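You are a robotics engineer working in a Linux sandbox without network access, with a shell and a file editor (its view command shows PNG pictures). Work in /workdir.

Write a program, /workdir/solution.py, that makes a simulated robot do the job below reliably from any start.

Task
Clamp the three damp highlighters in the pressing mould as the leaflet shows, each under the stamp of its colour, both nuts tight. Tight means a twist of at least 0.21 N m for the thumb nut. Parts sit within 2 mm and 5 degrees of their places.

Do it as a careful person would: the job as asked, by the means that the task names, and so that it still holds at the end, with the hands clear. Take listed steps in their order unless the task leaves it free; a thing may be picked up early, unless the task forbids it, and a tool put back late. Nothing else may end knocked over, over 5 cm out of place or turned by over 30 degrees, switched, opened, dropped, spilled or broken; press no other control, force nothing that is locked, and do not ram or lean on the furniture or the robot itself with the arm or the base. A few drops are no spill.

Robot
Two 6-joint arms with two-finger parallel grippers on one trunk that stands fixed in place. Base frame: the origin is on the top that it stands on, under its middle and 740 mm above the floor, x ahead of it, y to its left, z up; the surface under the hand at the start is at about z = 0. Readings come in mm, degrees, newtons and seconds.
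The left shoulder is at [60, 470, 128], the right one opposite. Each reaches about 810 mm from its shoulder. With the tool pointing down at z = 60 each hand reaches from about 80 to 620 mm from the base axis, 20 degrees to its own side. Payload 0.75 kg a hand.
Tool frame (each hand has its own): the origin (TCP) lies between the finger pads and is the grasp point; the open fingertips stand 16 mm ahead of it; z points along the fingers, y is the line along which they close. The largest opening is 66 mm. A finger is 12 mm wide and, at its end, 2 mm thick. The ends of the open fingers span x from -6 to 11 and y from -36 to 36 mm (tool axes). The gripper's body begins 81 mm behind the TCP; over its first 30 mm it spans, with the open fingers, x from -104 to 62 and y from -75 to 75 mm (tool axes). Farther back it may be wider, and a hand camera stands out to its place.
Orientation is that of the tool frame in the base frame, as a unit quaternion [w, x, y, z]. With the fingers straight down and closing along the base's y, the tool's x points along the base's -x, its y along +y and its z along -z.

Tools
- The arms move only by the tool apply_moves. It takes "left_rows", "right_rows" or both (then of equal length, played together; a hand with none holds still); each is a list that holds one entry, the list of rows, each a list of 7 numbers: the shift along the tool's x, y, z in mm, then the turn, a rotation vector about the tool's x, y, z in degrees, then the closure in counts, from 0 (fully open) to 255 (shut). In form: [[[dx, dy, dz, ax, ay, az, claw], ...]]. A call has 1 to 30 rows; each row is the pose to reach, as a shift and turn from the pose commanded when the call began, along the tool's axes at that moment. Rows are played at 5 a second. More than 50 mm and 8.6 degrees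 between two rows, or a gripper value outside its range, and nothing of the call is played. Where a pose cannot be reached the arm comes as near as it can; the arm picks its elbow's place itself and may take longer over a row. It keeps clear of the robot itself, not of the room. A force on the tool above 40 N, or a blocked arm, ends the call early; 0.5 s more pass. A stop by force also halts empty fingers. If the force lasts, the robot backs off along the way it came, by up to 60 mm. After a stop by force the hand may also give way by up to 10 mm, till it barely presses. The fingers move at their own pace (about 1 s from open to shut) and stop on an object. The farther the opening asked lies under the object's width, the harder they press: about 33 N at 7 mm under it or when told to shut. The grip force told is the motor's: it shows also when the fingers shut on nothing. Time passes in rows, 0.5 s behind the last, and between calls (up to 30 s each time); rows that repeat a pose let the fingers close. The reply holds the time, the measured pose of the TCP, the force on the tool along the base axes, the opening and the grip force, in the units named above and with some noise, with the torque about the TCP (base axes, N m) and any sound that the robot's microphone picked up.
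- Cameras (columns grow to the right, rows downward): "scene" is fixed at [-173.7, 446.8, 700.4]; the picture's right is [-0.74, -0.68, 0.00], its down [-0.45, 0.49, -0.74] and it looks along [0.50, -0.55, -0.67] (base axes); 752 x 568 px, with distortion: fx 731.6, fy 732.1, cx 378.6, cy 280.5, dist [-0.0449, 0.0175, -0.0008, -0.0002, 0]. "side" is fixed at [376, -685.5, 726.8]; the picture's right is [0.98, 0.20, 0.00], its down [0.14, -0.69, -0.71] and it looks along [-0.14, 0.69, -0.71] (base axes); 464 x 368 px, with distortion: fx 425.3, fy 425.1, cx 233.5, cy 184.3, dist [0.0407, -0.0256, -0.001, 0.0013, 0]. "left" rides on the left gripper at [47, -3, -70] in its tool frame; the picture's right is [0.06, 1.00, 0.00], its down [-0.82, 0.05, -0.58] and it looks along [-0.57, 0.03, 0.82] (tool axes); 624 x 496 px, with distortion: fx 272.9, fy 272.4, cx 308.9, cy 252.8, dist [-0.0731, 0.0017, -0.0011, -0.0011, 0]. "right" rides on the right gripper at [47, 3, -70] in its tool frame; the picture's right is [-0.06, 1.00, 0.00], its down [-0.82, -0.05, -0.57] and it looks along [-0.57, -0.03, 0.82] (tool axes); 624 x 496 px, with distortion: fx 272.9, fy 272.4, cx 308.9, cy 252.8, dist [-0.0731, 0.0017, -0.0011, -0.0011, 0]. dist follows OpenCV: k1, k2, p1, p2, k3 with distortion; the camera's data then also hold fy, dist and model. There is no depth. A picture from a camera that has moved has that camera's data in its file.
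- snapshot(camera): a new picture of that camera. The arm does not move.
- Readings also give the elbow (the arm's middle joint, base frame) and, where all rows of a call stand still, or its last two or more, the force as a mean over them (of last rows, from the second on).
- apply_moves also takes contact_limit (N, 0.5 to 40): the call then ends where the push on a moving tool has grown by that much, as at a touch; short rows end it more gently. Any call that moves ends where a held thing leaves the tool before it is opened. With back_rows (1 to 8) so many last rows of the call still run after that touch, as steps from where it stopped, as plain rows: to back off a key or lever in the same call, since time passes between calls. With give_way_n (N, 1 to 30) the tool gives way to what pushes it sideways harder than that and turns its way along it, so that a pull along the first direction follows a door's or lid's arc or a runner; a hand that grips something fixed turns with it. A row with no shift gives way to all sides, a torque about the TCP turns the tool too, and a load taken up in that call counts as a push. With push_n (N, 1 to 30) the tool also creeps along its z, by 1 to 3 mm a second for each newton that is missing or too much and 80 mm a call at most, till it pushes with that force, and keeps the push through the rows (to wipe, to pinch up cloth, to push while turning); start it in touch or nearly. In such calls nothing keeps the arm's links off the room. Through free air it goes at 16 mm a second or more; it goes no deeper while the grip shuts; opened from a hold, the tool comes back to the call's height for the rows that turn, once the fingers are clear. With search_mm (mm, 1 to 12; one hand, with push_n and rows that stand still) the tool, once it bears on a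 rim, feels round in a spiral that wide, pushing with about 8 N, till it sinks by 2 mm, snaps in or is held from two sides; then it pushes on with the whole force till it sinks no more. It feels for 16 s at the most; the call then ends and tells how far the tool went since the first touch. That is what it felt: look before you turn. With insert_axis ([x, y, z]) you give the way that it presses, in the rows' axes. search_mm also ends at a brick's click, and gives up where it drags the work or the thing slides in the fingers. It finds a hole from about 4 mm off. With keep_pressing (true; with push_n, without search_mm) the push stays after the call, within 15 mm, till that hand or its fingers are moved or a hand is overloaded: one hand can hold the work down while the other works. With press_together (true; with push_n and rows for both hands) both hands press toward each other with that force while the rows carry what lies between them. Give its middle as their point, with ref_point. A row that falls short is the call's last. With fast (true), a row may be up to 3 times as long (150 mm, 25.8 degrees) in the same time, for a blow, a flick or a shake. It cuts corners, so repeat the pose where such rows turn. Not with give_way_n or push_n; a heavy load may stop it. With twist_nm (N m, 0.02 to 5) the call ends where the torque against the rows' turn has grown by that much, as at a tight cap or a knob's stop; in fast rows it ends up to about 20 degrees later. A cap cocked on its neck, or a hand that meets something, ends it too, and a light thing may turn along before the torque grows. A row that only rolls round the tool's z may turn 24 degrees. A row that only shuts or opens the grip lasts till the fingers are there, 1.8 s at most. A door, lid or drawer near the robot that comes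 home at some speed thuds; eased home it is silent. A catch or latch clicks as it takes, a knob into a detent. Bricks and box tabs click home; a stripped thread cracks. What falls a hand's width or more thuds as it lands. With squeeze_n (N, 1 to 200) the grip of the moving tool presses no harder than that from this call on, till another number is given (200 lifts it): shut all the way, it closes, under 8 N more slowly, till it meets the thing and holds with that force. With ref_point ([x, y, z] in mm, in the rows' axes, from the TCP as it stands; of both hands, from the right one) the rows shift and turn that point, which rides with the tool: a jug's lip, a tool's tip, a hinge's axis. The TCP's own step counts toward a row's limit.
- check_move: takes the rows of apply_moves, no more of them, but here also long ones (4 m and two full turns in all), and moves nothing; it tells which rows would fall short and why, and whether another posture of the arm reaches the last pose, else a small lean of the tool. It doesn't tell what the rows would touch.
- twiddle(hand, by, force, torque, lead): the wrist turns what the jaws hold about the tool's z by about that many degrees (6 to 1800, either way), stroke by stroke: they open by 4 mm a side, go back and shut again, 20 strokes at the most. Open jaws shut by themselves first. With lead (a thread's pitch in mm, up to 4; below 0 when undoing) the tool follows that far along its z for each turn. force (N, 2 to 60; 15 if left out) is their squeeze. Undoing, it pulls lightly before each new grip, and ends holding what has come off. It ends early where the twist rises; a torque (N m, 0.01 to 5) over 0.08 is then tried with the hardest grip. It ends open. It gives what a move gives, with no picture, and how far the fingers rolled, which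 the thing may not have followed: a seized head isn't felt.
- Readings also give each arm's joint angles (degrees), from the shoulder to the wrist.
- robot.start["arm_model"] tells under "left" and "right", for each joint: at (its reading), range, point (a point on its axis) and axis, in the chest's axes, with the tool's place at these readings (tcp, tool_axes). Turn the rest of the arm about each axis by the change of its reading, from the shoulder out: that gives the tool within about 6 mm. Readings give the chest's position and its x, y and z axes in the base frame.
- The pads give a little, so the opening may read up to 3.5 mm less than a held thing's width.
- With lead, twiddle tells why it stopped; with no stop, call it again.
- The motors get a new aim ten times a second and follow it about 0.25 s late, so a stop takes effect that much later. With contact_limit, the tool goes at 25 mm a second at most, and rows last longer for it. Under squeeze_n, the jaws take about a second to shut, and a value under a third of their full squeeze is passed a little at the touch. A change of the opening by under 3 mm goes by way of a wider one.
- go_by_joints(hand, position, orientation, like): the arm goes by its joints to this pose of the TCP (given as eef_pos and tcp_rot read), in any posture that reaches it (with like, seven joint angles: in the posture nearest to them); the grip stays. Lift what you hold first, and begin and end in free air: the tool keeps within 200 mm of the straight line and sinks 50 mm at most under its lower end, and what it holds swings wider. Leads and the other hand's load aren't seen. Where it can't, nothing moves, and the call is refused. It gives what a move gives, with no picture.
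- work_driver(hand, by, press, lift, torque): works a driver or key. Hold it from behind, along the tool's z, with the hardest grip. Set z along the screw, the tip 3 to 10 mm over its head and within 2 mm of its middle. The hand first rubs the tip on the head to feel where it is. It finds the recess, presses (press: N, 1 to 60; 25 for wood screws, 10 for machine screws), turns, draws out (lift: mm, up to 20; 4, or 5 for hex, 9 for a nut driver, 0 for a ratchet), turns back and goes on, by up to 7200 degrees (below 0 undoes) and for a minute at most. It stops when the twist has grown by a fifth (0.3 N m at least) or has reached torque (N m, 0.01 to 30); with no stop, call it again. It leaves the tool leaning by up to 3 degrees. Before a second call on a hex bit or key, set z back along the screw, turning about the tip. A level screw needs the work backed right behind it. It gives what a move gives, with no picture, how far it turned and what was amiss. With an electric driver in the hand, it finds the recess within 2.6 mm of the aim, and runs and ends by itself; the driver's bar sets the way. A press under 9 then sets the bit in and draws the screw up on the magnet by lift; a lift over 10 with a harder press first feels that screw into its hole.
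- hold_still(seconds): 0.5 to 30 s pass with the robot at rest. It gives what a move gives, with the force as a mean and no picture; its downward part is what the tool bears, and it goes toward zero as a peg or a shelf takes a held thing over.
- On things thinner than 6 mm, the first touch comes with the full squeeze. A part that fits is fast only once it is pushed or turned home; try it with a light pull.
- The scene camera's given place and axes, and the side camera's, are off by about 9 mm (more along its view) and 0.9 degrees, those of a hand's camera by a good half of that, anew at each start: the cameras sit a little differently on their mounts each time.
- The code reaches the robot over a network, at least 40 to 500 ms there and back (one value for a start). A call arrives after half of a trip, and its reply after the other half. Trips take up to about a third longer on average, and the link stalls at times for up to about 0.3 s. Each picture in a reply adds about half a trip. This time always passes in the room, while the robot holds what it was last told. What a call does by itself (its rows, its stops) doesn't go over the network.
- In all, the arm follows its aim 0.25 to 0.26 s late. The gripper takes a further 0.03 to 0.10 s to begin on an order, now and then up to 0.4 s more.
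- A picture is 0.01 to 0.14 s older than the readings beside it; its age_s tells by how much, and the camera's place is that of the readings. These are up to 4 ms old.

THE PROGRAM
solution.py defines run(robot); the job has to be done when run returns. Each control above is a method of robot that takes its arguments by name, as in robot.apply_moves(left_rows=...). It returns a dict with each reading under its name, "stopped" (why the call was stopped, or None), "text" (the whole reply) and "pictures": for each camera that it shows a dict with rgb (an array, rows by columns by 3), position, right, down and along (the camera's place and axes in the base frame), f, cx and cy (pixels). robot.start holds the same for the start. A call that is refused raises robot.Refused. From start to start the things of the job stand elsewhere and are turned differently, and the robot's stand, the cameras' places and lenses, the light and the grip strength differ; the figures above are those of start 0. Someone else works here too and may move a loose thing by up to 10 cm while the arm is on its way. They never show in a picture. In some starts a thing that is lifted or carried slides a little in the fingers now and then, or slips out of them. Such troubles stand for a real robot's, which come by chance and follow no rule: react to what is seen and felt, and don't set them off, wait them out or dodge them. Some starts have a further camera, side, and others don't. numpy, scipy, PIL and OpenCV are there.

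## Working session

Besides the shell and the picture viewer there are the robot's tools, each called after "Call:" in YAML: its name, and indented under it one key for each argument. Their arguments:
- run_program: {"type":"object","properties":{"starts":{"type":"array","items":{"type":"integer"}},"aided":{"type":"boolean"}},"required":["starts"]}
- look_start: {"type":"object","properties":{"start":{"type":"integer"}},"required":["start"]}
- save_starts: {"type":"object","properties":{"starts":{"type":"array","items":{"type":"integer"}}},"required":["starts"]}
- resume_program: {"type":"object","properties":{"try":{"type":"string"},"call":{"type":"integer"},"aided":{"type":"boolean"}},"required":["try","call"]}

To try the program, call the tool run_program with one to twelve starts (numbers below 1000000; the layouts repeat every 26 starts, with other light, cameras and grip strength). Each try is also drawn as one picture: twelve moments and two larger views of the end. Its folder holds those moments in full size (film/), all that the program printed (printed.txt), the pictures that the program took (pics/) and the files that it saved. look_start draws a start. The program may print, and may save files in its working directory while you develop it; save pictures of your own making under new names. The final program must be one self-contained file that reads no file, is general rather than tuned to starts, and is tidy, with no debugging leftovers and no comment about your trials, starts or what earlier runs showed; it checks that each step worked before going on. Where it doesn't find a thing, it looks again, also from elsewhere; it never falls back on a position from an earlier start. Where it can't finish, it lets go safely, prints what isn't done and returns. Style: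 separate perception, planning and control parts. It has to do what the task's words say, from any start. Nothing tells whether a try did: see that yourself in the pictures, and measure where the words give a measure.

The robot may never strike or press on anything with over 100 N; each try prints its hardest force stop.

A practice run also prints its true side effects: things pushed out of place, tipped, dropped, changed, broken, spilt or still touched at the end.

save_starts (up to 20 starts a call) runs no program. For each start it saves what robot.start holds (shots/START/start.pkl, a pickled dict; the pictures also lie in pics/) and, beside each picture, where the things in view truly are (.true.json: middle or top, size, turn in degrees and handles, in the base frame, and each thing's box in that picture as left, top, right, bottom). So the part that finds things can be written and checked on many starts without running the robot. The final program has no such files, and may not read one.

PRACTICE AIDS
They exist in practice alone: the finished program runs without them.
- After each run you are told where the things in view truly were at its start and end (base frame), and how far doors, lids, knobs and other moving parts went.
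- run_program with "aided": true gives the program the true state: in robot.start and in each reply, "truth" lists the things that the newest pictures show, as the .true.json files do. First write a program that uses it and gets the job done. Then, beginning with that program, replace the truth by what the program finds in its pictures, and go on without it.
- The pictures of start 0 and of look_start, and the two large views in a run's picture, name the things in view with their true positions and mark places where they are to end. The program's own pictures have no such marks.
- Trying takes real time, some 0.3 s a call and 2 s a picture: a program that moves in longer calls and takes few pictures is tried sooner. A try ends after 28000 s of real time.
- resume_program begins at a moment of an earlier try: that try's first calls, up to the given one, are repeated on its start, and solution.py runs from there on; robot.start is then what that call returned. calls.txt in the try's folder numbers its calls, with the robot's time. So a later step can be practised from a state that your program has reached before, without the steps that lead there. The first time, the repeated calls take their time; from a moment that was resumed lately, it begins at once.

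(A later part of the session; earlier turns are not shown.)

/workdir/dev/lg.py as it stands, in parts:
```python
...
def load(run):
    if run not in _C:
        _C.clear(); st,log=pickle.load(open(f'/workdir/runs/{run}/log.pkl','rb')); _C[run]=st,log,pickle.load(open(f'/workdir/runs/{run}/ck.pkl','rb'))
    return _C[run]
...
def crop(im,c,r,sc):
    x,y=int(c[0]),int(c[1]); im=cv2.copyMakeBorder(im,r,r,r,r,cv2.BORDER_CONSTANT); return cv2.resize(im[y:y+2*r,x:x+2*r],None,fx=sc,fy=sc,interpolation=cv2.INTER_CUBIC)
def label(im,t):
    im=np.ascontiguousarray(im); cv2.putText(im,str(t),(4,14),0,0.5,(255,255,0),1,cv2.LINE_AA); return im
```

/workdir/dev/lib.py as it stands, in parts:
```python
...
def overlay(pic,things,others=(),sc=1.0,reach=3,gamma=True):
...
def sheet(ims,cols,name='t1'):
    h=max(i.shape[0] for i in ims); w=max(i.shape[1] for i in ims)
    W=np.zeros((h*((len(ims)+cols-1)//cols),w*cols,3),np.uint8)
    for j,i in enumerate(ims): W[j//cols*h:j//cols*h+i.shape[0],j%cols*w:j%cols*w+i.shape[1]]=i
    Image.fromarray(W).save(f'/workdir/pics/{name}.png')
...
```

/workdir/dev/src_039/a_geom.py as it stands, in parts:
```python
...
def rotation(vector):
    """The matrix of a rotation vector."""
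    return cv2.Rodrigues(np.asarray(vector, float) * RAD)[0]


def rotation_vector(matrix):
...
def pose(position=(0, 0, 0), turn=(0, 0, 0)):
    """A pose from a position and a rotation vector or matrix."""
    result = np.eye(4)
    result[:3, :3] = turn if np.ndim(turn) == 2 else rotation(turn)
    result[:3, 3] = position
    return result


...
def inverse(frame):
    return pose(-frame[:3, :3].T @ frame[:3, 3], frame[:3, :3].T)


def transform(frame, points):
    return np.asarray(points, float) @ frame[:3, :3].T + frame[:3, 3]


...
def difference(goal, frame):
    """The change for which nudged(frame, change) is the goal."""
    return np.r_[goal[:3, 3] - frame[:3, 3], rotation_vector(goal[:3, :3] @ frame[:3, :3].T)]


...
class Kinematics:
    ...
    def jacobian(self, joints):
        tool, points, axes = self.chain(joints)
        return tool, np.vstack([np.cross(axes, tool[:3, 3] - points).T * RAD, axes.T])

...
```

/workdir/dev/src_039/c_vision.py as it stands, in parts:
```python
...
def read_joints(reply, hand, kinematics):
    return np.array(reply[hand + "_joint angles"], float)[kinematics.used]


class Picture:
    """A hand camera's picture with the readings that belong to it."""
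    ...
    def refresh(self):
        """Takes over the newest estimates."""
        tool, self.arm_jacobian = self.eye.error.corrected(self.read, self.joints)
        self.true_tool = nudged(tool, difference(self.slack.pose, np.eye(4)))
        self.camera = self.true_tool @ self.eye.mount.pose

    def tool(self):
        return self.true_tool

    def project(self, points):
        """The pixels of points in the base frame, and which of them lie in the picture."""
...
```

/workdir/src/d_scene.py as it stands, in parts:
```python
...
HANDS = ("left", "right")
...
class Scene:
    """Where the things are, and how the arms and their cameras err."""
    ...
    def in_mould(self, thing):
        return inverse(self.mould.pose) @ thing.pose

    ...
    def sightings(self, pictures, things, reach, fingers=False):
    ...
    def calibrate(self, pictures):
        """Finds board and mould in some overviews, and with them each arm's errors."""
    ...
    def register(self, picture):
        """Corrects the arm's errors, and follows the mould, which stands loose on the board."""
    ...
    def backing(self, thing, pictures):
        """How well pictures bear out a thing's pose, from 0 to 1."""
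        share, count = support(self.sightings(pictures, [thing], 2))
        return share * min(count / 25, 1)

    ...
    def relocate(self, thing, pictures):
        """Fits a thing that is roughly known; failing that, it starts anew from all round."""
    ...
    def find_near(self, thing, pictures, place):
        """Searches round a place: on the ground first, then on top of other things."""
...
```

Call:
run_program:
  starts: [312,313,314,315,316,317,318,319,320,321,322,323]

```text
start 312: the program ran to its end; ended at 824 s after 561 calls; force stops 0; side effects: none; picture: runs/039_start312/film.png
truly, at the start (base frame, mm): damp gold pan middle [380.0, 168.0, 19.0], turned 90.0 degrees; gold stamp middle [409.0, -196.0, 24.0], turned -56.0 degrees; damp rose pan middle [220.0, 168.0, 19.0], turned 90.0 degrees; rose stamp middle [433.0, -296.0, 22.0], turned 137.0 degrees; damp bronze pan middle [300.0, 168.0, 19.0], turned 90.0 degrees; bronze stamp middle [117.0, -206.0, 16.0], turned 38.0 degrees; guide plate middle [400.0, -10.0, 14.0], turned -90.0 degrees; clamp bar middle [195.0, -10.0, 13.0], turned -90.0 degrees; thumb nut middle [103.0, -329.0, 9.0], turned -165.0 degrees; thumb nut middle [308.0, -274.0, 17.0], turned 81.0 degrees; mould base middle [295.0, -10.0, 46.0], turned -90.0 degrees; grey work board middle [300.0, -10.0, 8.0], turned -90.0 degrees; mould leaflet middle [559.0, 52.0, 133.0], turned -89.0 degrees; white wash cloth middle [255.0, -442.0, 19.0]
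truly, at the end (base frame, mm): damp gold pan middle [295.0, 42.0, 25.0], turned 76.0 degrees; gold stamp middle [295.0, 42.0, 45.0], turned 19.0 degrees; damp rose pan middle [295.0, -10.0, 25.0], turned 90.0 degrees; rose stamp middle [295.0, -9.0, 45.0], turned -177.0 degrees; damp bronze pan middle [294.0, -62.0, 25.0], turned 75.0 degrees; bronze stamp middle [295.0, -62.0, 45.0], turned 38.0 degrees; guide plate middle [295.0, -10.0, 30.0], turned -90.0 degrees; clamp bar middle [295.0, -11.0, 66.0], turned -90.0 degrees; thumb nut middle [294.0, -97.0, 80.0], turned -117.0 degrees; thumb nut middle [295.0, 77.0, 80.0], turned 78.0 degrees; white wash cloth middle [255.0, -442.0, 19.0]; mould base middle [294.0, -10.0, 46.0], turned -90.0 degrees; grey work board middle [300.0, -10.0, 8.0], turned -90.0 degrees; white tray middle [75.0, -662.0, 18.0], turned -90.0 degrees
the bronze stamp has moved
Done: the mould is clamped.

start 313: the program ran to its end; ended at 878 s after 580 calls; force stops 0; side effects: none; picture: runs/039_start313/film.png
truly, at the start (base frame, mm): damp gold pan middle [430.0, 168.0, 19.0], turned 90.0 degrees; gold stamp middle [250.0, 71.0, 24.0], turned 71.0 degrees; damp rose pan middle [270.0, 168.0, 19.0], turned 90.0 degrees; rose stamp middle [337.0, -330.0, 16.0], turned -73.0 degrees; damp bronze pan middle [350.0, 168.0, 19.0], turned 90.0 degrees; bronze stamp middle [477.0, -304.0, 21.0], turned -150.0 degrees; guide plate middle [472.0, -97.0, 14.0], turned 88.0 degrees; clamp bar middle [139.0, 60.0, 5.0], turned 82.0 degrees; thumb nut middle [200.0, -195.0, 10.0], turned -120.0 degrees; thumb nut middle [267.0, -169.0, 17.0], turned 70.0 degrees; mould base middle [345.0, -10.0, 46.0], turned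 -90.0 degrees; grey work board middle [350.0, -10.0, 8.0], turned -90.0 degrees; mould leaflet middle [615.0, -10.0, 133.0], turned -90.0 degrees; white wash cloth middle [305.0, -442.0, 19.0]
truly, at the end (base frame, mm): damp gold pan middle [344.0, 42.0, 25.0], turned 59.0 degrees; gold stamp middle [344.0, 41.0, 45.0], turned 56.0 degrees; damp rose pan middle [344.0, -10.0, 25.0], turned 90.0 degrees; rose stamp middle [343.0, -9.0, 45.0], turned -13.0 degrees; damp bronze pan middle [344.0, -61.0, 25.0], turned 74.0 degrees; bronze stamp middle [343.0, -61.0, 45.0], turned -75.0 degrees; guide plate middle [344.0, -9.0, 30.0], turned 90.0 degrees; clamp bar middle [344.0, -10.0, 66.0], turned 90.0 degrees; thumb nut middle [343.0, -97.0, 80.0], turned 45.0 degrees; thumb nut middle [344.0, 77.0, 80.0], turned -65.0 degrees; white wash cloth middle [305.0, -442.0, 19.0]; mould base middle [344.0, -10.0, 46.0], turned -90.0 degrees; white tray middle [125.0, -662.0, 18.0], turned -90.0 degrees; grey work board middle [350.0, -10.0, 8.0], turned -90.0 degrees
Done: the mould is clamped.

start 314: the program ran to its end; ended at 809 s after 628 calls; force stops 0; side effects: none; picture: runs/039_start314/film.png
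truly, at the start (base frame, mm): damp gold pan middle [430.0, 118.0, 19.0], turned 90.0 degrees; gold stamp middle [166.0, -29.0, 16.0], turned 177.0 degrees; damp rose pan middle [270.0, 118.0, 19.0], turned 90.0 degrees; rose stamp middle [359.0, -356.0, 20.0], turned 135.0 degrees; damp bronze pan middle [350.0, 118.0, 19.0], turned 90.0 degrees; bronze stamp middle [325.0, -250.0, 24.0], turned -48.0 degrees; guide plate middle [450.0, -60.0, 14.0], turned -90.0 degrees; clamp bar middle [245.0, -60.0, 13.0], turned -90.0 degrees; thumb nut middle [156.0, -107.0, 9.0], turned 9.0 degrees; thumb nut middle [148.0, -287.0, 9.0], turned -85.0 degrees; mould base middle [345.0, -60.0, 46.0], turned -90.0 degrees; grey work board middle [350.0, -60.0, 8.0], turned -90.0 degrees; mould leaflet middle [605.0, -47.0, 133.0], turned -89.0 degrees; white wash cloth middle [305.0, -492.0, 19.0]
truly, at the end (base frame, mm): damp gold pan middle [344.0, -8.0, 25.0], turned 15.0 degrees; gold stamp middle [344.0, -8.0, 45.0], turned -168.0 degrees; damp rose pan middle [345.0, -60.0, 25.0], turned 91.0 degrees; rose stamp middle [345.0, -59.0, 45.0], turned -151.0 degrees; damp bronze pan middle [345.0, -112.0, 25.0], turned 46.0 degrees; bronze stamp middle [346.0, -111.0, 45.0], turned 27.0 degrees; guide plate middle [345.0, -60.0, 30.0], turned -90.0 degrees; clamp bar middle [345.0, -60.0, 66.0], turned -90.0 degrees; thumb nut middle [344.0, 27.0, 80.0], turned -95.0 degrees; thumb nut middle [345.0, -147.0, 80.0], turned -7.0 degrees; white wash cloth middle [305.0, -492.0, 19.0]; mould base middle [345.0, -60.0, 46.0], turned -90.0 degrees; grey work board middle [350.0, -60.0, 8.0], turned -90.0 degrees; white tray middle [125.0, -712.0, 18.0], turned -90.0 degrees
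Done: the mould is clamped.

start 315: the program ran to its end; ended at 476 s after 349 calls; force stops 0; side effects: none; picture: runs/039_start315/film.png
truly, at the start (base frame, mm): damp gold pan middle [380.0, 168.0, 19.0], turned 90.0 degrees; gold stamp middle [212.0, 16.0, 24.0], turned 154.0 degrees; damp rose pan middle [220.0, 168.0, 19.0], turned 90.0 degrees; rose stamp middle [310.0, -194.0, 24.0], turned 64.0 degrees; damp bronze pan middle [300.0, 168.0, 19.0], turned 90.0 degrees; bronze stamp middle [116.0, 57.0, 16.0], turned 53.0 degrees; guide plate middle [400.0, -10.0, 14.0], turned -90.0 degrees; clamp bar middle [138.0, -140.0, 12.0], turned -179.0 degrees; thumb nut middle [202.0, -231.0, 17.0], turned 91.0 degrees; thumb nut middle [273.0, -278.0, 17.0], turned 107.0 degrees; mould base middle [295.0, -10.0, 46.0], turned -90.0 degrees; grey work board middle [300.0, -10.0, 8.0], turned -90.0 degrees; mould leaflet middle [565.0, -10.0, 133.0], turned -90.0 degrees; white wash cloth middle [255.0, -442.0, 19.0]
truly, at the end (base frame, mm): damp gold pan middle [295.0, 42.0, 25.0], turned 15.0 degrees; gold stamp middle [295.0, 41.0, 45.0], turned 155.0 degrees; damp rose pan middle [295.0, -10.0, 25.0], turned 91.0 degrees; rose stamp middle [295.0, -10.0, 45.0], turned 123.0 degrees; damp bronze pan middle [295.0, -62.0, 25.0], turned 106.0 degrees; bronze stamp middle [295.0, -61.0, 45.0], turned 41.0 degrees; guide plate middle [296.0, -10.0, 30.0], turned -90.0 degrees; clamp bar middle [294.0, -10.0, 66.0], turned -90.0 degrees; thumb nut middle [200.0, 30.0, 17.0], turned 106.0 degrees; thumb nut middle [273.0, -278.0, 17.0], turned 107.0 degrees; white wash cloth middle [255.0, -442.0, 19.0]; mould base middle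 [295.0, -10.0, 46.0], turned -90.0 degrees; grey work board middle [300.0, -10.0, 8.0], turned -90.0 degrees; white tray middle [75.0, -662.0, 18.0], turned -90.0 degrees
the first nut has moved
the first nut has moved
the first nut has moved
the first nut has moved
the first nut has moved
the first nut has moved
the first nut has moved
the first nut has moved
the first nut has moved
Stopped: the first nut could not be seated
Not done: the first nut is not in its place; the second nut is not in its place; the nuts are not tight

start 316: the program ran to its end; ended at 794 s after 559 calls; force stops 0; side effects: none; picture: runs/039_start316/film.png
truly, at the start (base frame, mm): damp gold pan middle [380.0, 168.0, 19.0], turned 90.0 degrees; gold stamp middle [424.0, -155.0, 24.0], turned 62.0 degrees; damp rose pan middle [220.0, 168.0, 19.0], turned 90.0 degrees; rose stamp middle [281.0, -331.0, 16.0], turned 6.0 degrees; damp bronze pan middle [300.0, 168.0, 19.0], turned 90.0 degrees; bronze stamp middle [140.0, -155.0, 20.0], turned -120.0 degrees; guide plate middle [413.0, 6.0, 14.0], turned 92.0 degrees; clamp bar middle [117.0, -4.0, 5.0], turned -89.0 degrees; thumb nut middle [367.0, -386.0, 9.0], turned 5.0 degrees; thumb nut middle [210.0, -281.0, 17.0], turned 156.0 degrees; mould base middle [295.0, -10.0, 46.0], turned -90.0 degrees; grey work board middle [300.0, -10.0, 8.0], turned -90.0 degrees; mould leaflet middle [565.0, -10.0, 133.0], turned -90.0 degrees; white wash cloth middle [255.0, -442.0, 19.0]
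truly, at the end (base frame, mm): gold stamp middle [293.0, 42.0, 45.0], turned 107.0 degrees; damp rose pan middle [293.0, -10.0, 25.0], turned 91.0 degrees; rose stamp middle [294.0, -9.0, 45.0], turned 70.0 degrees; damp bronze pan middle [294.0, -62.0, 25.0], turned 75.0 degrees; bronze stamp middle [294.0, -61.0, 45.0], turned -120.0 degrees; guide plate middle [294.0, -10.0, 30.0], turned 90.0 degrees; clamp bar middle [294.0, -10.0, 66.0], turned -89.0 degrees; thumb nut middle [293.0, 77.0, 80.0], turned -5.0 degrees; thumb nut middle [294.0, -97.0, 80.0], turned -118.0 degrees; white wash cloth middle [255.0, -441.0, 19.0]; mould base middle [294.0, -10.0, 46.0], turned -90.0 degrees; grey work board middle [300.0, -10.0, 8.0], turned -90.0 degrees; white tray middle [75.0, -662.0, 18.0], turned -90.0 degrees
Done: the mould is clamped.

start 317: the program ran to its end; ended at 755 s after 573 calls; force stops 0; side effects: none; picture: runs/039_start317/film.png
truly, at the start (base frame, mm): damp gold pan middle [380.0, 168.0, 19.0], turned 90.0 degrees; gold stamp middle [488.0, -312.0, 16.0], turned 120.0 degrees; damp rose pan middle [220.0, 168.0, 19.0], turned 90.0 degrees; rose stamp middle [376.0, -158.0, 24.0], turned 10.0 degrees; damp bronze pan middle [300.0, 168.0, 19.0], turned 90.0 degrees; bronze stamp middle [176.0, -261.0, 24.0], turned 164.0 degrees; guide plate middle [400.0, -10.0, 14.0], turned -90.0 degrees; clamp bar middle [195.0, -10.0, 13.0], turned -90.0 degrees; thumb nut middle [374.0, -275.0, 17.0], turned 84.0 degrees; thumb nut middle [118.0, -34.0, 9.0], turned -127.0 degrees; mould base middle [295.0, -10.0, 46.0], turned -90.0 degrees; grey work board middle [300.0, -10.0, 8.0], turned -90.0 degrees; mould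 leaflet middle [561.0, -36.0, 133.0], turned -89.0 degrees; white wash cloth middle [255.0, -442.0, 19.0]
truly, at the end (base frame, mm): damp gold pan middle [295.0, 41.0, 25.0], turned 75.0 degrees; gold stamp middle [295.0, 42.0, 45.0], turned 179.0 degrees; damp rose pan middle [294.0, -11.0, 25.0], turned 90.0 degrees; rose stamp middle [293.0, -10.0, 45.0], turned 85.0 degrees; damp bronze pan middle [293.0, -63.0, 25.0], turned 74.0 degrees; bronze stamp middle [293.0, -62.0, 45.0], turned 178.0 degrees; guide plate middle [294.0, -11.0, 30.0], turned -91.0 degrees; clamp bar middle [294.0, -10.0, 66.0], turned -91.0 degrees; thumb nut middle [292.0, -98.0, 80.0], turned -144.0 degrees; thumb nut middle [295.0, 76.0, 80.0], turned 131.0 degrees; white wash cloth middle [255.0, -442.0, 19.0]; mould base middle [294.0, -11.0, 46.0], turned -91.0 degrees; grey work board middle [300.0, -10.0, 8.0], turned -90.0 degrees; white tray middle [75.0, -662.0, 18.0], turned -90.0 degrees
Done: the mould is clamped.

start 318: the program ran to its end; ended at 845 s after 647 calls; force stops 0; side effects: none; picture: runs/039_start318/film.png
truly, at the start (base frame, mm): damp gold pan middle [380.0, 168.0, 19.0], turned 90.0 degrees; gold stamp middle [231.0, -321.0, 16.0], turned -39.0 degrees; damp rose pan middle [220.0, 168.0, 19.0], turned 90.0 degrees; rose stamp middle [337.0, -200.0, 24.0], turned -2.0 degrees; damp bronze pan middle [300.0, 168.0, 19.0], turned 90.0 degrees; bronze stamp middle [90.0, 3.0, 16.0], turned 122.0 degrees; guide plate middle [400.0, -10.0, 14.0], turned -90.0 degrees; clamp bar middle [133.0, -149.0, 11.0], turned 22.0 degrees; thumb nut middle [436.0, -149.0, 17.0], turned 94.0 degrees; thumb nut middle [199.0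, -234.0, 17.0], turned -174.0 degrees; mould base middle [295.0, -10.0, 46.0], turned -90.0 degrees; grey work board middle [300.0, -10.0, 8.0], turned -90.0 degrees; mould leaflet middle [565.0, -10.0, 133.0], turned -90.0 degrees; white wash cloth middle [255.0, -442.0, 19.0]
truly, at the end (base frame, mm): damp gold pan middle [294.0, 42.0, 25.0], turned 112.0 degrees; gold stamp middle [293.0, 42.0, 45.0], turned 50.0 degrees; damp rose pan middle [293.0, -10.0, 25.0], turned 90.0 degrees; rose stamp middle [294.0, -9.0, 45.0], turned 72.0 degrees; damp bronze pan middle [293.0, -62.0, 25.0], turned 59.0 degrees; bronze stamp middle [294.0, -62.0, 45.0], turned -163.0 degrees; guide plate middle [293.0, -11.0, 30.0], turned -90.0 degrees; clamp bar middle [294.0, -11.0, 66.0], turned 90.0 degrees; thumb nut middle [293.0, -97.0, 80.0], turned -108.0 degrees; thumb nut middle [294.0, 77.0, 80.0], turned 93.0 degrees; white wash cloth middle [255.0, -442.0, 19.0]; mould base middle [293.0, -10.0, 46.0], turned -90.0 degrees; grey work board middle [300.0, -10.0, 8.0], turned -90.0 degrees; white tray middle [75.0, -662.0, 18.0], turned -90.0 degrees
stopped in row 14 (left hand): the held thing left the tool; the commanded pose is now the measured one
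stopped in row 8 (right hand): the held thing left the tool; the commanded pose is now the measured one
Done: the mould is clamped.

start 319: the program ran to its end; ended at 772 s after 584 calls; force stops 0; side effects: none; picture: runs/039_start319/film.png
truly, at the start (base frame, mm): damp gold pan middle [380.0, 168.0, 19.0], turned 90.0 degrees; gold stamp middle [388.0, -357.0, 16.0], turned -93.0 degrees; damp rose pan middle [220.0, 168.0, 19.0], turned 90.0 degrees; rose stamp middle [179.0, -271.0, 24.0], turned 127.0 degrees; damp bronze pan middle [300.0, 168.0, 19.0], turned 90.0 degrees; bronze stamp middle [94.0, 108.0, 16.0], turned -155.0 degrees; guide plate middle [400.0, -10.0, 14.0], turned -90.0 degrees; clamp bar middle [195.0, -10.0, 13.0], turned -90.0 degrees; thumb nut middle [325.0, -156.0, 17.0], turned -24.0 degrees; thumb nut middle [394.0, -214.0, 17.0], turned -85.0 degrees; mould base middle [295.0, -10.0, 46.0], turned -90.0 degrees; grey work board middle [300.0, -10.0, 8.0], turned -90.0 degrees; mould leaflet middle [557.0, -31.0, 133.0], turned -90.0 degrees; white wash cloth middle [255.0, -442.0, 19.0]
truly, at the end (base frame, mm): damp gold pan middle [292.0, 42.0, 25.0], turned 76.0 degrees; gold stamp middle [292.0, 43.0, 45.0], turned -19.0 degrees; damp rose pan middle [292.0, -10.0, 25.0], turned 90.0 degrees; rose stamp middle [293.0, -9.0, 45.0], turned 141.0 degrees; damp bronze pan middle [293.0, -62.0, 25.0], turned 60.0 degrees; bronze stamp middle [293.0, -61.0, 45.0], turned -170.0 degrees; guide plate middle [292.0, -10.0, 30.0], turned -90.0 degrees; clamp bar middle [293.0, -10.0, 66.0], turned -89.0 degrees; thumb nut middle [292.0, 77.0, 80.0], turned -104.0 degrees; thumb nut middle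 [293.0, -97.0, 80.0], turned 39.0 degrees; white wash cloth middle [255.0, -442.0, 19.0]; mould base middle [292.0, -10.0, 46.0], turned -90.0 degrees; grey work board middle [300.0, -10.0, 8.0], turned -90.0 degrees; white tray middle [75.0, -662.0, 18.0], turned -90.0 degrees
Done: the mould is clamped.

start 320: the program ran to its end; ended at 857 s after 634 calls; force stops 0; side effects: none; picture: runs/039_start320/film.png
truly, at the start (base frame, mm): damp gold pan middle [380.0, 168.0, 19.0], turned 90.0 degrees; gold stamp middle [317.0, -325.0, 16.0], turned -178.0 degrees; damp rose pan middle [220.0, 168.0, 19.0], turned 90.0 degrees; rose stamp middle [416.0, -209.0, 24.0], turned 144.0 degrees; damp bronze pan middle [300.0, 168.0, 19.0], turned 90.0 degrees; bronze stamp middle [141.0, -145.0, 20.0], turned 18.0 degrees; guide plate middle [400.0, -10.0, 14.0], turned -90.0 degrees; clamp bar middle [143.0, -9.0, 11.0], turned -62.0 degrees; thumb nut middle [322.0, -160.0, 17.0], turned 171.0 degrees; thumb nut middle [202.0, -222.0, 17.0], turned 36.0 degrees; mould base middle [295.0, -10.0, 46.0], turned -90.0 degrees; grey work board middle [300.0, -10.0, 8.0], turned -90.0 degrees; mould leaflet middle [565.0, -10.0, 133.0], turned -90.0 degrees; white wash cloth middle [255.0, -442.0, 19.0]
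truly, at the end (base frame, mm): damp gold pan middle [293.0, 43.0, 25.0], turned 77.0 degrees; gold stamp middle [293.0, 43.0, 45.0], turned -72.0 degrees; damp rose pan middle [293.0, -9.0, 25.0], turned 92.0 degrees; rose stamp middle [294.0, -8.0, 45.0], turned 177.0 degrees; damp bronze pan middle [294.0, -61.0, 25.0], turned 76.0 degrees; bronze stamp middle [296.0, -61.0, 45.0], turned 17.0 degrees; guide plate middle [294.0, -9.0, 30.0], turned -89.0 degrees; clamp bar middle [294.0, -9.0, 66.0], turned -89.0 degrees; thumb nut middle [295.0, -96.0, 80.0], turned -129.0 degrees; thumb nut middle [292.0, 78.0, 80.0], turned -33.0 degrees; white wash cloth middle [255.0, -442.0, 19.0]; mould base middle [294.0, -9.0, 46.0], turned -89.0 degrees; grey work board middle [300.0, -10.0, 8.0], turned -90.0 degrees; white tray middle [75.0, -662.0, 18.0], turned -90.0 degrees
Done: the mould is clamped.

start 321: the program ran to its end; ended at 774 s after 590 calls; force stops 0; side effects: none; picture: runs/039_start321/film.png
truly, at the start (base frame, mm): damp gold pan middle [380.0, 168.0, 19.0], turned 90.0 degrees; gold stamp middle [415.0, -283.0, 24.0], turned -60.0 degrees; damp rose pan middle [220.0, 168.0, 19.0], turned 90.0 degrees; rose stamp middle [417.0, -212.0, 24.0], turned 11.0 degrees; damp bronze pan middle [300.0, 168.0, 19.0], turned 90.0 degrees; bronze stamp middle [108.0, -143.0, 16.0], turned -114.0 degrees; guide plate middle [400.0, -10.0, 14.0], turned -90.0 degrees; clamp bar middle [132.0, 21.0, 10.0], turned -108.0 degrees; thumb nut middle [218.0, -186.0, 17.0], turned -16.0 degrees; thumb nut middle [199.0, -119.0, 17.0], turned -15.0 degrees; mould base middle [295.0, -10.0, 46.0], turned -90.0 degrees; grey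 work board middle [300.0, -10.0, 8.0], turned -90.0 degrees; mould leaflet middle [565.0, 1.0, 133.0], turned -89.0 degrees; white wash cloth middle [255.0, -442.0, 19.0]
truly, at the end (base frame, mm): damp gold pan middle [295.0, 41.0, 25.0], turned 60.0 degrees; gold stamp middle [296.0, 42.0, 45.0], turned 45.0 degrees; damp rose pan middle [295.0, -10.0, 25.0], turned 91.0 degrees; rose stamp middle [295.0, -10.0, 45.0], turned 57.0 degrees; damp bronze pan middle [295.0, -63.0, 25.0], turned 120.0 degrees; bronze stamp middle [296.0, -62.0, 45.0], turned -114.0 degrees; guide plate middle [295.0, -10.0, 30.0], turned -91.0 degrees; clamp bar middle [295.0, -11.0, 66.0], turned -90.0 degrees; thumb nut middle [296.0, 77.0, 80.0], turned -92.0 degrees; thumb nut middle [295.0, -97.0, 80.0], turned 26.0 degrees; white wash cloth middle [255.0, -442.0, 19.0]; mould base middle [295.0, -10.0, 46.0], turned -90.0 degrees; grey work board middle [300.0, -10.0, 8.0], turned -90.0 degrees; white tray middle [75.0, -662.0, 18.0], turned -90.0 degrees
stopped in row 23 (left hand): the held thing left the tool; the commanded pose is now the measured one
Done: the mould is clamped.

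start 322: the program ran to its end; ended at 876 s after 678 calls; force stops 0; side effects: none; picture: runs/039_start322/film.png
truly, at the start (base frame, mm): damp gold pan middle [430.0, 118.0, 19.0], turned 90.0 degrees; gold stamp middle [119.0, -43.0, 16.0], turned 28.0 degrees; damp rose pan middle [270.0, 118.0, 19.0], turned 90.0 degrees; rose stamp middle [316.0, -376.0, 16.0], turned 49.0 degrees; damp bronze pan middle [350.0, 118.0, 19.0], turned 90.0 degrees; bronze stamp middle [236.0, -285.0, 24.0], turned 14.0 degrees; guide plate middle [450.0, -60.0, 14.0], turned -90.0 degrees; clamp bar middle [253.0, -16.0, 13.0], turned -78.0 degrees; thumb nut middle [406.0, -413.0, 9.0], turned -84.0 degrees; thumb nut middle [433.0, -198.0, 17.0], turned -112.0 degrees; mould base middle [345.0, -60.0, 46.0], turned -90.0 degrees; grey work board middle [350.0, -60.0, 8.0], turned -90.0 degrees; mould leaflet middle [607.0, -181.0, 133.0], turned -91.0 degrees; white wash cloth middle [305.0, -492.0, 19.0]
truly, at the end (base frame, mm): damp gold pan middle [344.0, -8.0, 25.0], turned 16.0 degrees; gold stamp middle [345.0, -8.0, 45.0], turned 28.0 degrees; damp rose pan middle [344.0, -60.0, 25.0], turned 91.0 degrees; rose stamp middle [345.0, -59.0, 45.0], turned 95.0 degrees; damp bronze pan middle [344.0, -112.0, 25.0], turned -119.0 degrees; bronze stamp middle [345.0, -111.0, 45.0], turned 89.0 degrees; guide plate middle [345.0, -60.0, 30.0], turned -90.0 degrees; clamp bar middle [344.0, -60.0, 66.0], turned -90.0 degrees; thumb nut middle [344.0, 27.0, 80.0], turned -108.0 degrees; thumb nut middle [344.0, -147.0, 80.0], turned 27.0 degrees; white wash cloth middle [305.0, -492.0, 19.0]; mould base middle [344.0, -60.0, 46.0], turned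 -90.0 degrees; grey work board middle [350.0, -60.0, 8.0], turned -90.0 degrees; mould leaflet middle [607.0, -181.0, 133.0], turned -91.0 degrees; white tray middle [125.0, -712.0, 18.0], turned -90.0 degrees
Done: the mould is clamped.

start 323: the program ran to its end; ended at 820 s after 592 calls; force stops 0; side effects: none; picture: runs/039_start323/film.png
truly, at the start (base frame, mm): damp gold pan middle [380.0, 168.0, 19.0], turned 90.0 degrees; gold stamp middle [215.0, -168.0, 24.0], turned 29.0 degrees; damp rose pan middle [220.0, 168.0, 19.0], turned 90.0 degrees; rose stamp middle [108.0, -125.0, 16.0], turned 108.0 degrees; damp bronze pan middle [300.0, 168.0, 19.0], turned 90.0 degrees; bronze stamp middle [331.0, -317.0, 16.0], turned -166.0 degrees; guide plate middle [400.0, -10.0, 14.0], turned -90.0 degrees; clamp bar middle [196.0, -26.0, 13.0], turned 105.0 degrees; thumb nut middle [436.0, -249.0, 17.0], turned 6.0 degrees; thumb nut middle [297.0, -236.0, 17.0], turned -170.0 degrees; mould base middle [295.0, -10.0, 46.0], turned -90.0 degrees; grey work board middle [300.0, -10.0, 8.0], turned -90.0 degrees; mould leaflet middle [565.0, -10.0, 133.0], turned -90.0 degrees; white wash cloth middle [255.0, -442.0, 19.0]
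truly, at the end (base frame, mm): damp gold pan middle [294.0, 42.0, 25.0], turned 61.0 degrees; gold stamp middle [295.0, 43.0, 45.0], turned 58.0 degrees; damp rose pan middle [294.0, -10.0, 25.0], turned 91.0 degrees; rose stamp middle [294.0, -9.0, 45.0], turned 94.0 degrees; damp bronze pan middle [294.0, -61.0, 25.0], turned 60.0 degrees; bronze stamp middle [295.0, -61.0, 45.0], turned -91.0 degrees; guide plate middle [294.0, -9.0, 30.0], turned -90.0 degrees; clamp bar middle [294.0, -10.0, 66.0], turned 90.0 degrees; thumb nut middle [295.0, -97.0, 80.0], turned 171.0 degrees; thumb nut middle [294.0, 77.0, 80.0], turned 150.0 degrees; white wash cloth middle [255.0, -442.0, 19.0]; mould base middle [294.0, -10.0, 46.0], turned -90.0 degrees; grey work board middle [300.0, -10.0, 8.0], turned -90.0 degrees; white tray middle [75.0, -662.0, 18.0], turned -90.0 degrees
the guide plate has moved
the guide plate lay against the mould
Done: the mould is clamped.
```

```bash
cd /workdir; cat > /tmp/t6.py <<'EOF'
exec(open('/workdir/dev/lg.py').read())
fs=sorted(glob.glob('runs/039_start315/pics/*_[lr]*.png')); print([f.split('/')[-1][:5] for f in fs[-45:]])
i=max(k for k,f in enumerate(fs[:-3]) if 'right' in f)
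ims=[label(np.array(Image.open(f).convert('RGB')),f.split('/')[-1]) for f in fs[i:i+7]+fs[-4:-2]]
sheet(ims,3)
EOF
python3 /tmp/t6.py; grep -n "def nut_shape" -A22 src/b_shapes.py; grep -n "^class Material" -B2 -A75 src/b_shapes.py
```

```text
['231_r', '239_r', '242_r', '244_r', '247_r', '250_r', '253_r', '256_r', '264_r', '266_r', '269_r', '276_r', '282_r', '286_r', '288_r', '295_r', '297_r', '304_r', '308_l', '310_l', '315_l', '318_l', '320_l', '324_l', '327_l', '329_l', '334_l', '337_l', '339_l', '343_l', '346_l', '349_l', '353_l', '356_l', '358_l', '362_l', '365_l', '368_l', '372_l', '375_l', '377_l', '381_l', '384_l', '387_l', '389_l']
261:def nut_shape():
262-    area, hole = disc(14.35), disc(4.27)
263-    edges = [rim(area, 16.6, BLACK, "far", 2.0), rim(hole, 17, HOLE, spacing=0.8),
264-             rim(disc(14.1), 5.2, Material(None, BLACK.contrast), "near", 3.0)]
265-    return Shape(area, 17, edges,
266-                 [Patch(area, 17, BLACK, 0.4), Patch(area, 8, BLACK, 0.3),
267-                  Patch(area, 8, BLACK, -0.7, (7, 14)),
268-                  Patch(hole, 17, HOLE, 1, (-1e3, -1)), Patch(hole, 17, HOLE, -1, (2, 8))],
269-                 [(area, 0, 17)])
270-
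271-
272-def upturned_nut_shape():
273-    """It shows its brass underside, with the collar round its hole."""
274-    area, face, hole = disc(14.35), disc(14.0), disc(4.95)
275-    return Shape(area, 17,
276-                 [rim(face, 12, BRASS, spacing=2.0), rim(hole, 17, BRASS, spacing=0.8, hole=True)],
277-                 [Patch(face, 12, BRASS, 1, (-8, -1)), Patch(face, 12, BRASS, -0.7, (3, 9)),
278-                  Patch(hole, 17, BRASS, -0.5, (-1e3, -1))],
279-                 [(area, 0, 12), (disc(7), 12, 17)])
280-
281-
282-def leaflet_shape():
283-    """It leans back from its front edge, which is its x axis."""
54-
55-@dataclass(frozen=True, eq=False)
56:class Material:
57-    """likeness tells it from afar; contrast mixes r, g, b so that it is higher inside."""
58-    likeness: object
59-    contrast: tuple
60-    profile: str = "step"
61-    plain: bool = False   # it has no colour to tell it by, but stands out where it lies loose
62-
63-    def tells(self, loose):
64-        """Whether its edges count when a fit is judged."""
65-        return self.likeness is not None or (self.plain and loose)
66-
67-
68-GREY = Material(greyness, (-1.5, 0, 1.5))
69-WHITE = Material(whiteness, (0, 0, 1))
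70-TIN = Material(paleness, (0.2, 0, 1))
71-BLACK = Material(darkness, (-0.6, -0.6, -0.6))
72-HOLE = Material(gloom, (-1, -1, -1))
73-BLUE = Material(blueness, (-1.4, 0, 1.4))
74-TINTS = {"gold": Material(tint(68, 9, 0.38, 0.52), (1, 0, -1)),
75-         "rose": Material(tint(-8, 16, 0.12, 0.26), (1.2, -1.2, 0)),
76-         "bronze": Material(tint(39, 12, 0.17, 0.32), (1.9, -2.1, 0.2))}
77-BRASS = Material(tint(73, 12, 0.45, 0.7), (1, 0.5, -1.2))
78-LIT = Material(None, (0.4, 0.4, 0.6))
79-METAL = Material(None, (0.4, 0.4, 0.4), "any step")
80-POLISHED = Material(None, (0.4, 0.4, 0.4), "any step", True)
81-GROOVE = Material(None, (0.4, 0.4, 0.4), "line")
82-
83-
84-@dataclass(frozen=True)
85-class Area:
86-    """A rectangle with rounded corners in a thing's own x, y."""
87-    half_x: float
88-    half_y: float
89-    corner: float = 0.0
90-    x: float = 0.0
91-    y: float = 0.0
92-
93-    def distance(self, points):
94-        """Negative inside."""
95-        along = np.abs(points[..., 0] - self.x) - self.half_x + self.corner
96-        across = np.abs(points[..., 1] - self.y) - self.half_y + self.corner
97-        return (np.hypot(np.maximum(along, 0), np.maximum(across, 0))
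98-                + np.minimum(np.maximum(along, across), 0) - self.corner)
99-
100-    def outline(self, spacing):
101-        """Points round it and the outward directions there; corners are left out."""
102-        if self.corner == self.half_x == self.half_y:
103-            angles = np.linspace(0, 2 * np.pi, max(16, int(6.3 * self.corner / spacing)), False)
104-            outward = np.c_[np.cos(angles), np.sin(angles)]
105-            return self.corner * outward + (self.x, self.y), outward
106-        points, outward = [], []
107-        half = np.array([self.half_x, self.half_y])
108-        for normal in np.array([(1, 0), (0, 1), (-1, 0), (0, -1)]):
109-            along = normal[::-1]
110-            length = abs(half @ along) - self.corner - 2
111-            for step in np.linspace(-length, length, max(3, int(2 * length / spacing))):
112-                points.append(half * normal + step * along + (self.x, self.y))
113-                outward.append(normal)
114-        return np.array(points), np.array(outward, float)
115-
116-
117-def disc(radius, x=0.0):
118-    return Area(radius, radius, radius, x)
119-
120-
121-@dataclass(frozen=True)
122-class Pierced:
123-    """An area with holes in it."""
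124-    area: Area
125-    holes: tuple
126-
127-    def distance(self, points):
128-        return np.max([self.area.distance(points)]
129-                      + [-hole.distance(points) for hole in self.holes], axis=0)
130-
131-
```

View /workdir/pics/t1.png

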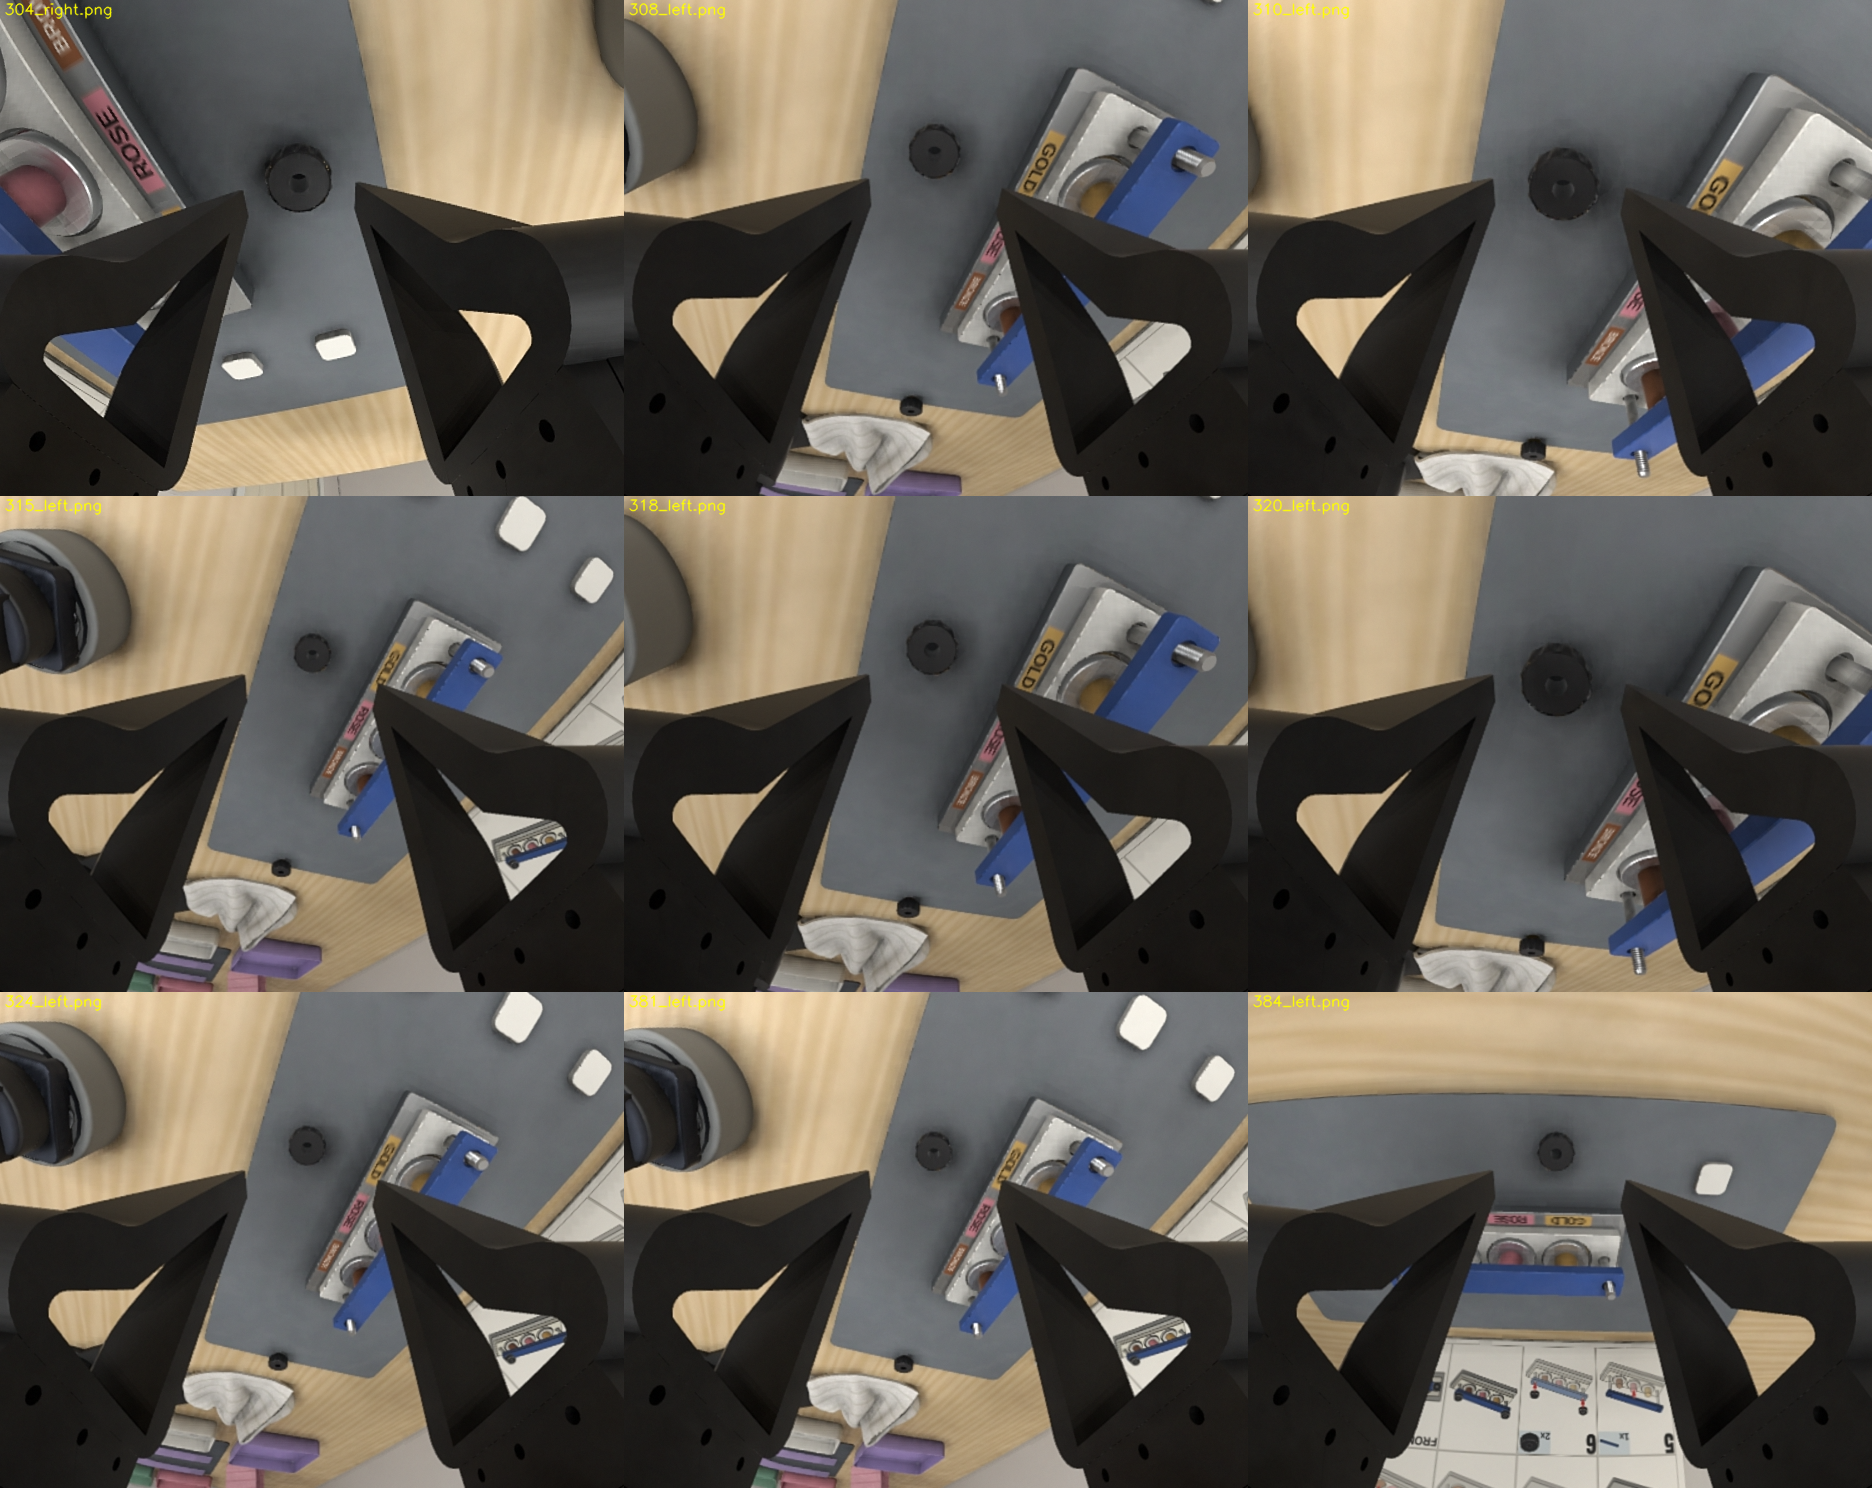

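Call:
save_starts:
  starts: [315]

```text
shots/315: start.pkl, pics/000_scene.true.json, pics/000_right.true.json, pics/000_left.true.json, pics/000_side.true.json
```

```bash
cd /workdir; cat > /tmp/t11.py <<'EOF'
exec(open('/workdir/dev/lg.py').read())
st=pickle.load(open('shots/315/start.pkl','rb')); s=Scene(st); given={h:e.mount.pose for h,e in s.eyes.items()}
q0={h:read_joints(st,h,s.eyes[h].kinematics) for h in HANDS}
def pic(f,op):
    h=f.split('_')[-1][:-4]; shot=json.load(open(f[:-3]+'json')); shot['rgb']=np.array(Image.open(f).convert('RGB')); K=s.eyes[h].kinematics
    cam=pose(shot['position'],rotation(rotation_vector(np.array([shot['right'],shot['down'],shot['along']]).T))); read=cam@inverse(given[h])
    x=q0[h].copy()
    for i in range(60):
        T,J=K.jacobian(x); d=np.linalg.lstsq(J,difference(read,T),rcond=None)[0]; x=x+d/max(1,np.abs(d).max()/10)
    p=Picture(s.eyes[h],shot,st); p.read,p.joints=read,x
    if op: p.opening=op
    p.refresh(); return p
fs=sorted(glob.glob('runs/039_start315/pics/*_[lr]*.png'))
print(s.calibrate([pic(f,0) for f in fs[:8]]))
g=lambda n:pic(f'runs/039_start315/pics/{n}_left.png',46)
ims=[]; t=s.nuts[0]
for a,b in ((308,310),(318,320),(327,329),(337,339)):
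    P=[g(a),g(b)]; [s.register(p) for p in P]
    print(s.find_near(t,P[:1],P[0].tool()),s.relocate(t,P[:1]),t.pose[:3,3],s.relocate(t,P),t.pose[:3,3],s.backing(t,P[1:]),s.in_mould(t)[:3,3])
    for p in P:
        sg=s.sightings([p],[t],2)[0]; r=np.linalg.norm(sg.points[:,:2]-t.pose[:2,3],axis=1); ok=np.abs(sg.errors)<1.2
        print('  rim',ok[sg.telling&(r>8)].sum(),(sg.telling&(r>8)).sum(),'hole',ok[r<8].sum(),(r<8).sum())
        ims.append(crop(overlay(p,[t],sc=4),p.project(transform(t.pose,[(0,0,10)]))[0][0]*4,200,1))
sheet(ims,4)
EOF
python3 /tmp/t11.py
```

```text
True
True 0.85 [201.94  29.59   7.73] 0.6942148760330579 [201.98  29.52   7.68] 0.5409836065573771 [-39.86 -94.97  -0.21]
  rim 27 27 hole 24 33
  rim 26 28 hole 7 33
True 0.8333333333333334 [201.85  29.46   7.91] 0.675 [201.91  29.4    7.54] 0.5166666666666667 [-39.96 -94.9   -0.4 ]
  rim 27 27 hole 23 33
  rim 24 27 hole 7 33
True 0.8666666666666667 [202.04  29.46   7.75] 0.675 [202.06  29.38   7.79] 0.5 [-40.02 -94.86  -0.19]
  rim 22 27 hole 29 33
  rim 24 27 hole 6 33
True 0.8333333333333334 [202.    29.35   7.76] 0.675 [202.05  29.31   7.57] 0.5166666666666667 [-39.93 -94.81  -0.44]
  rim 26 27 hole 24 33
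  rim 24 27 hole 7 33
```

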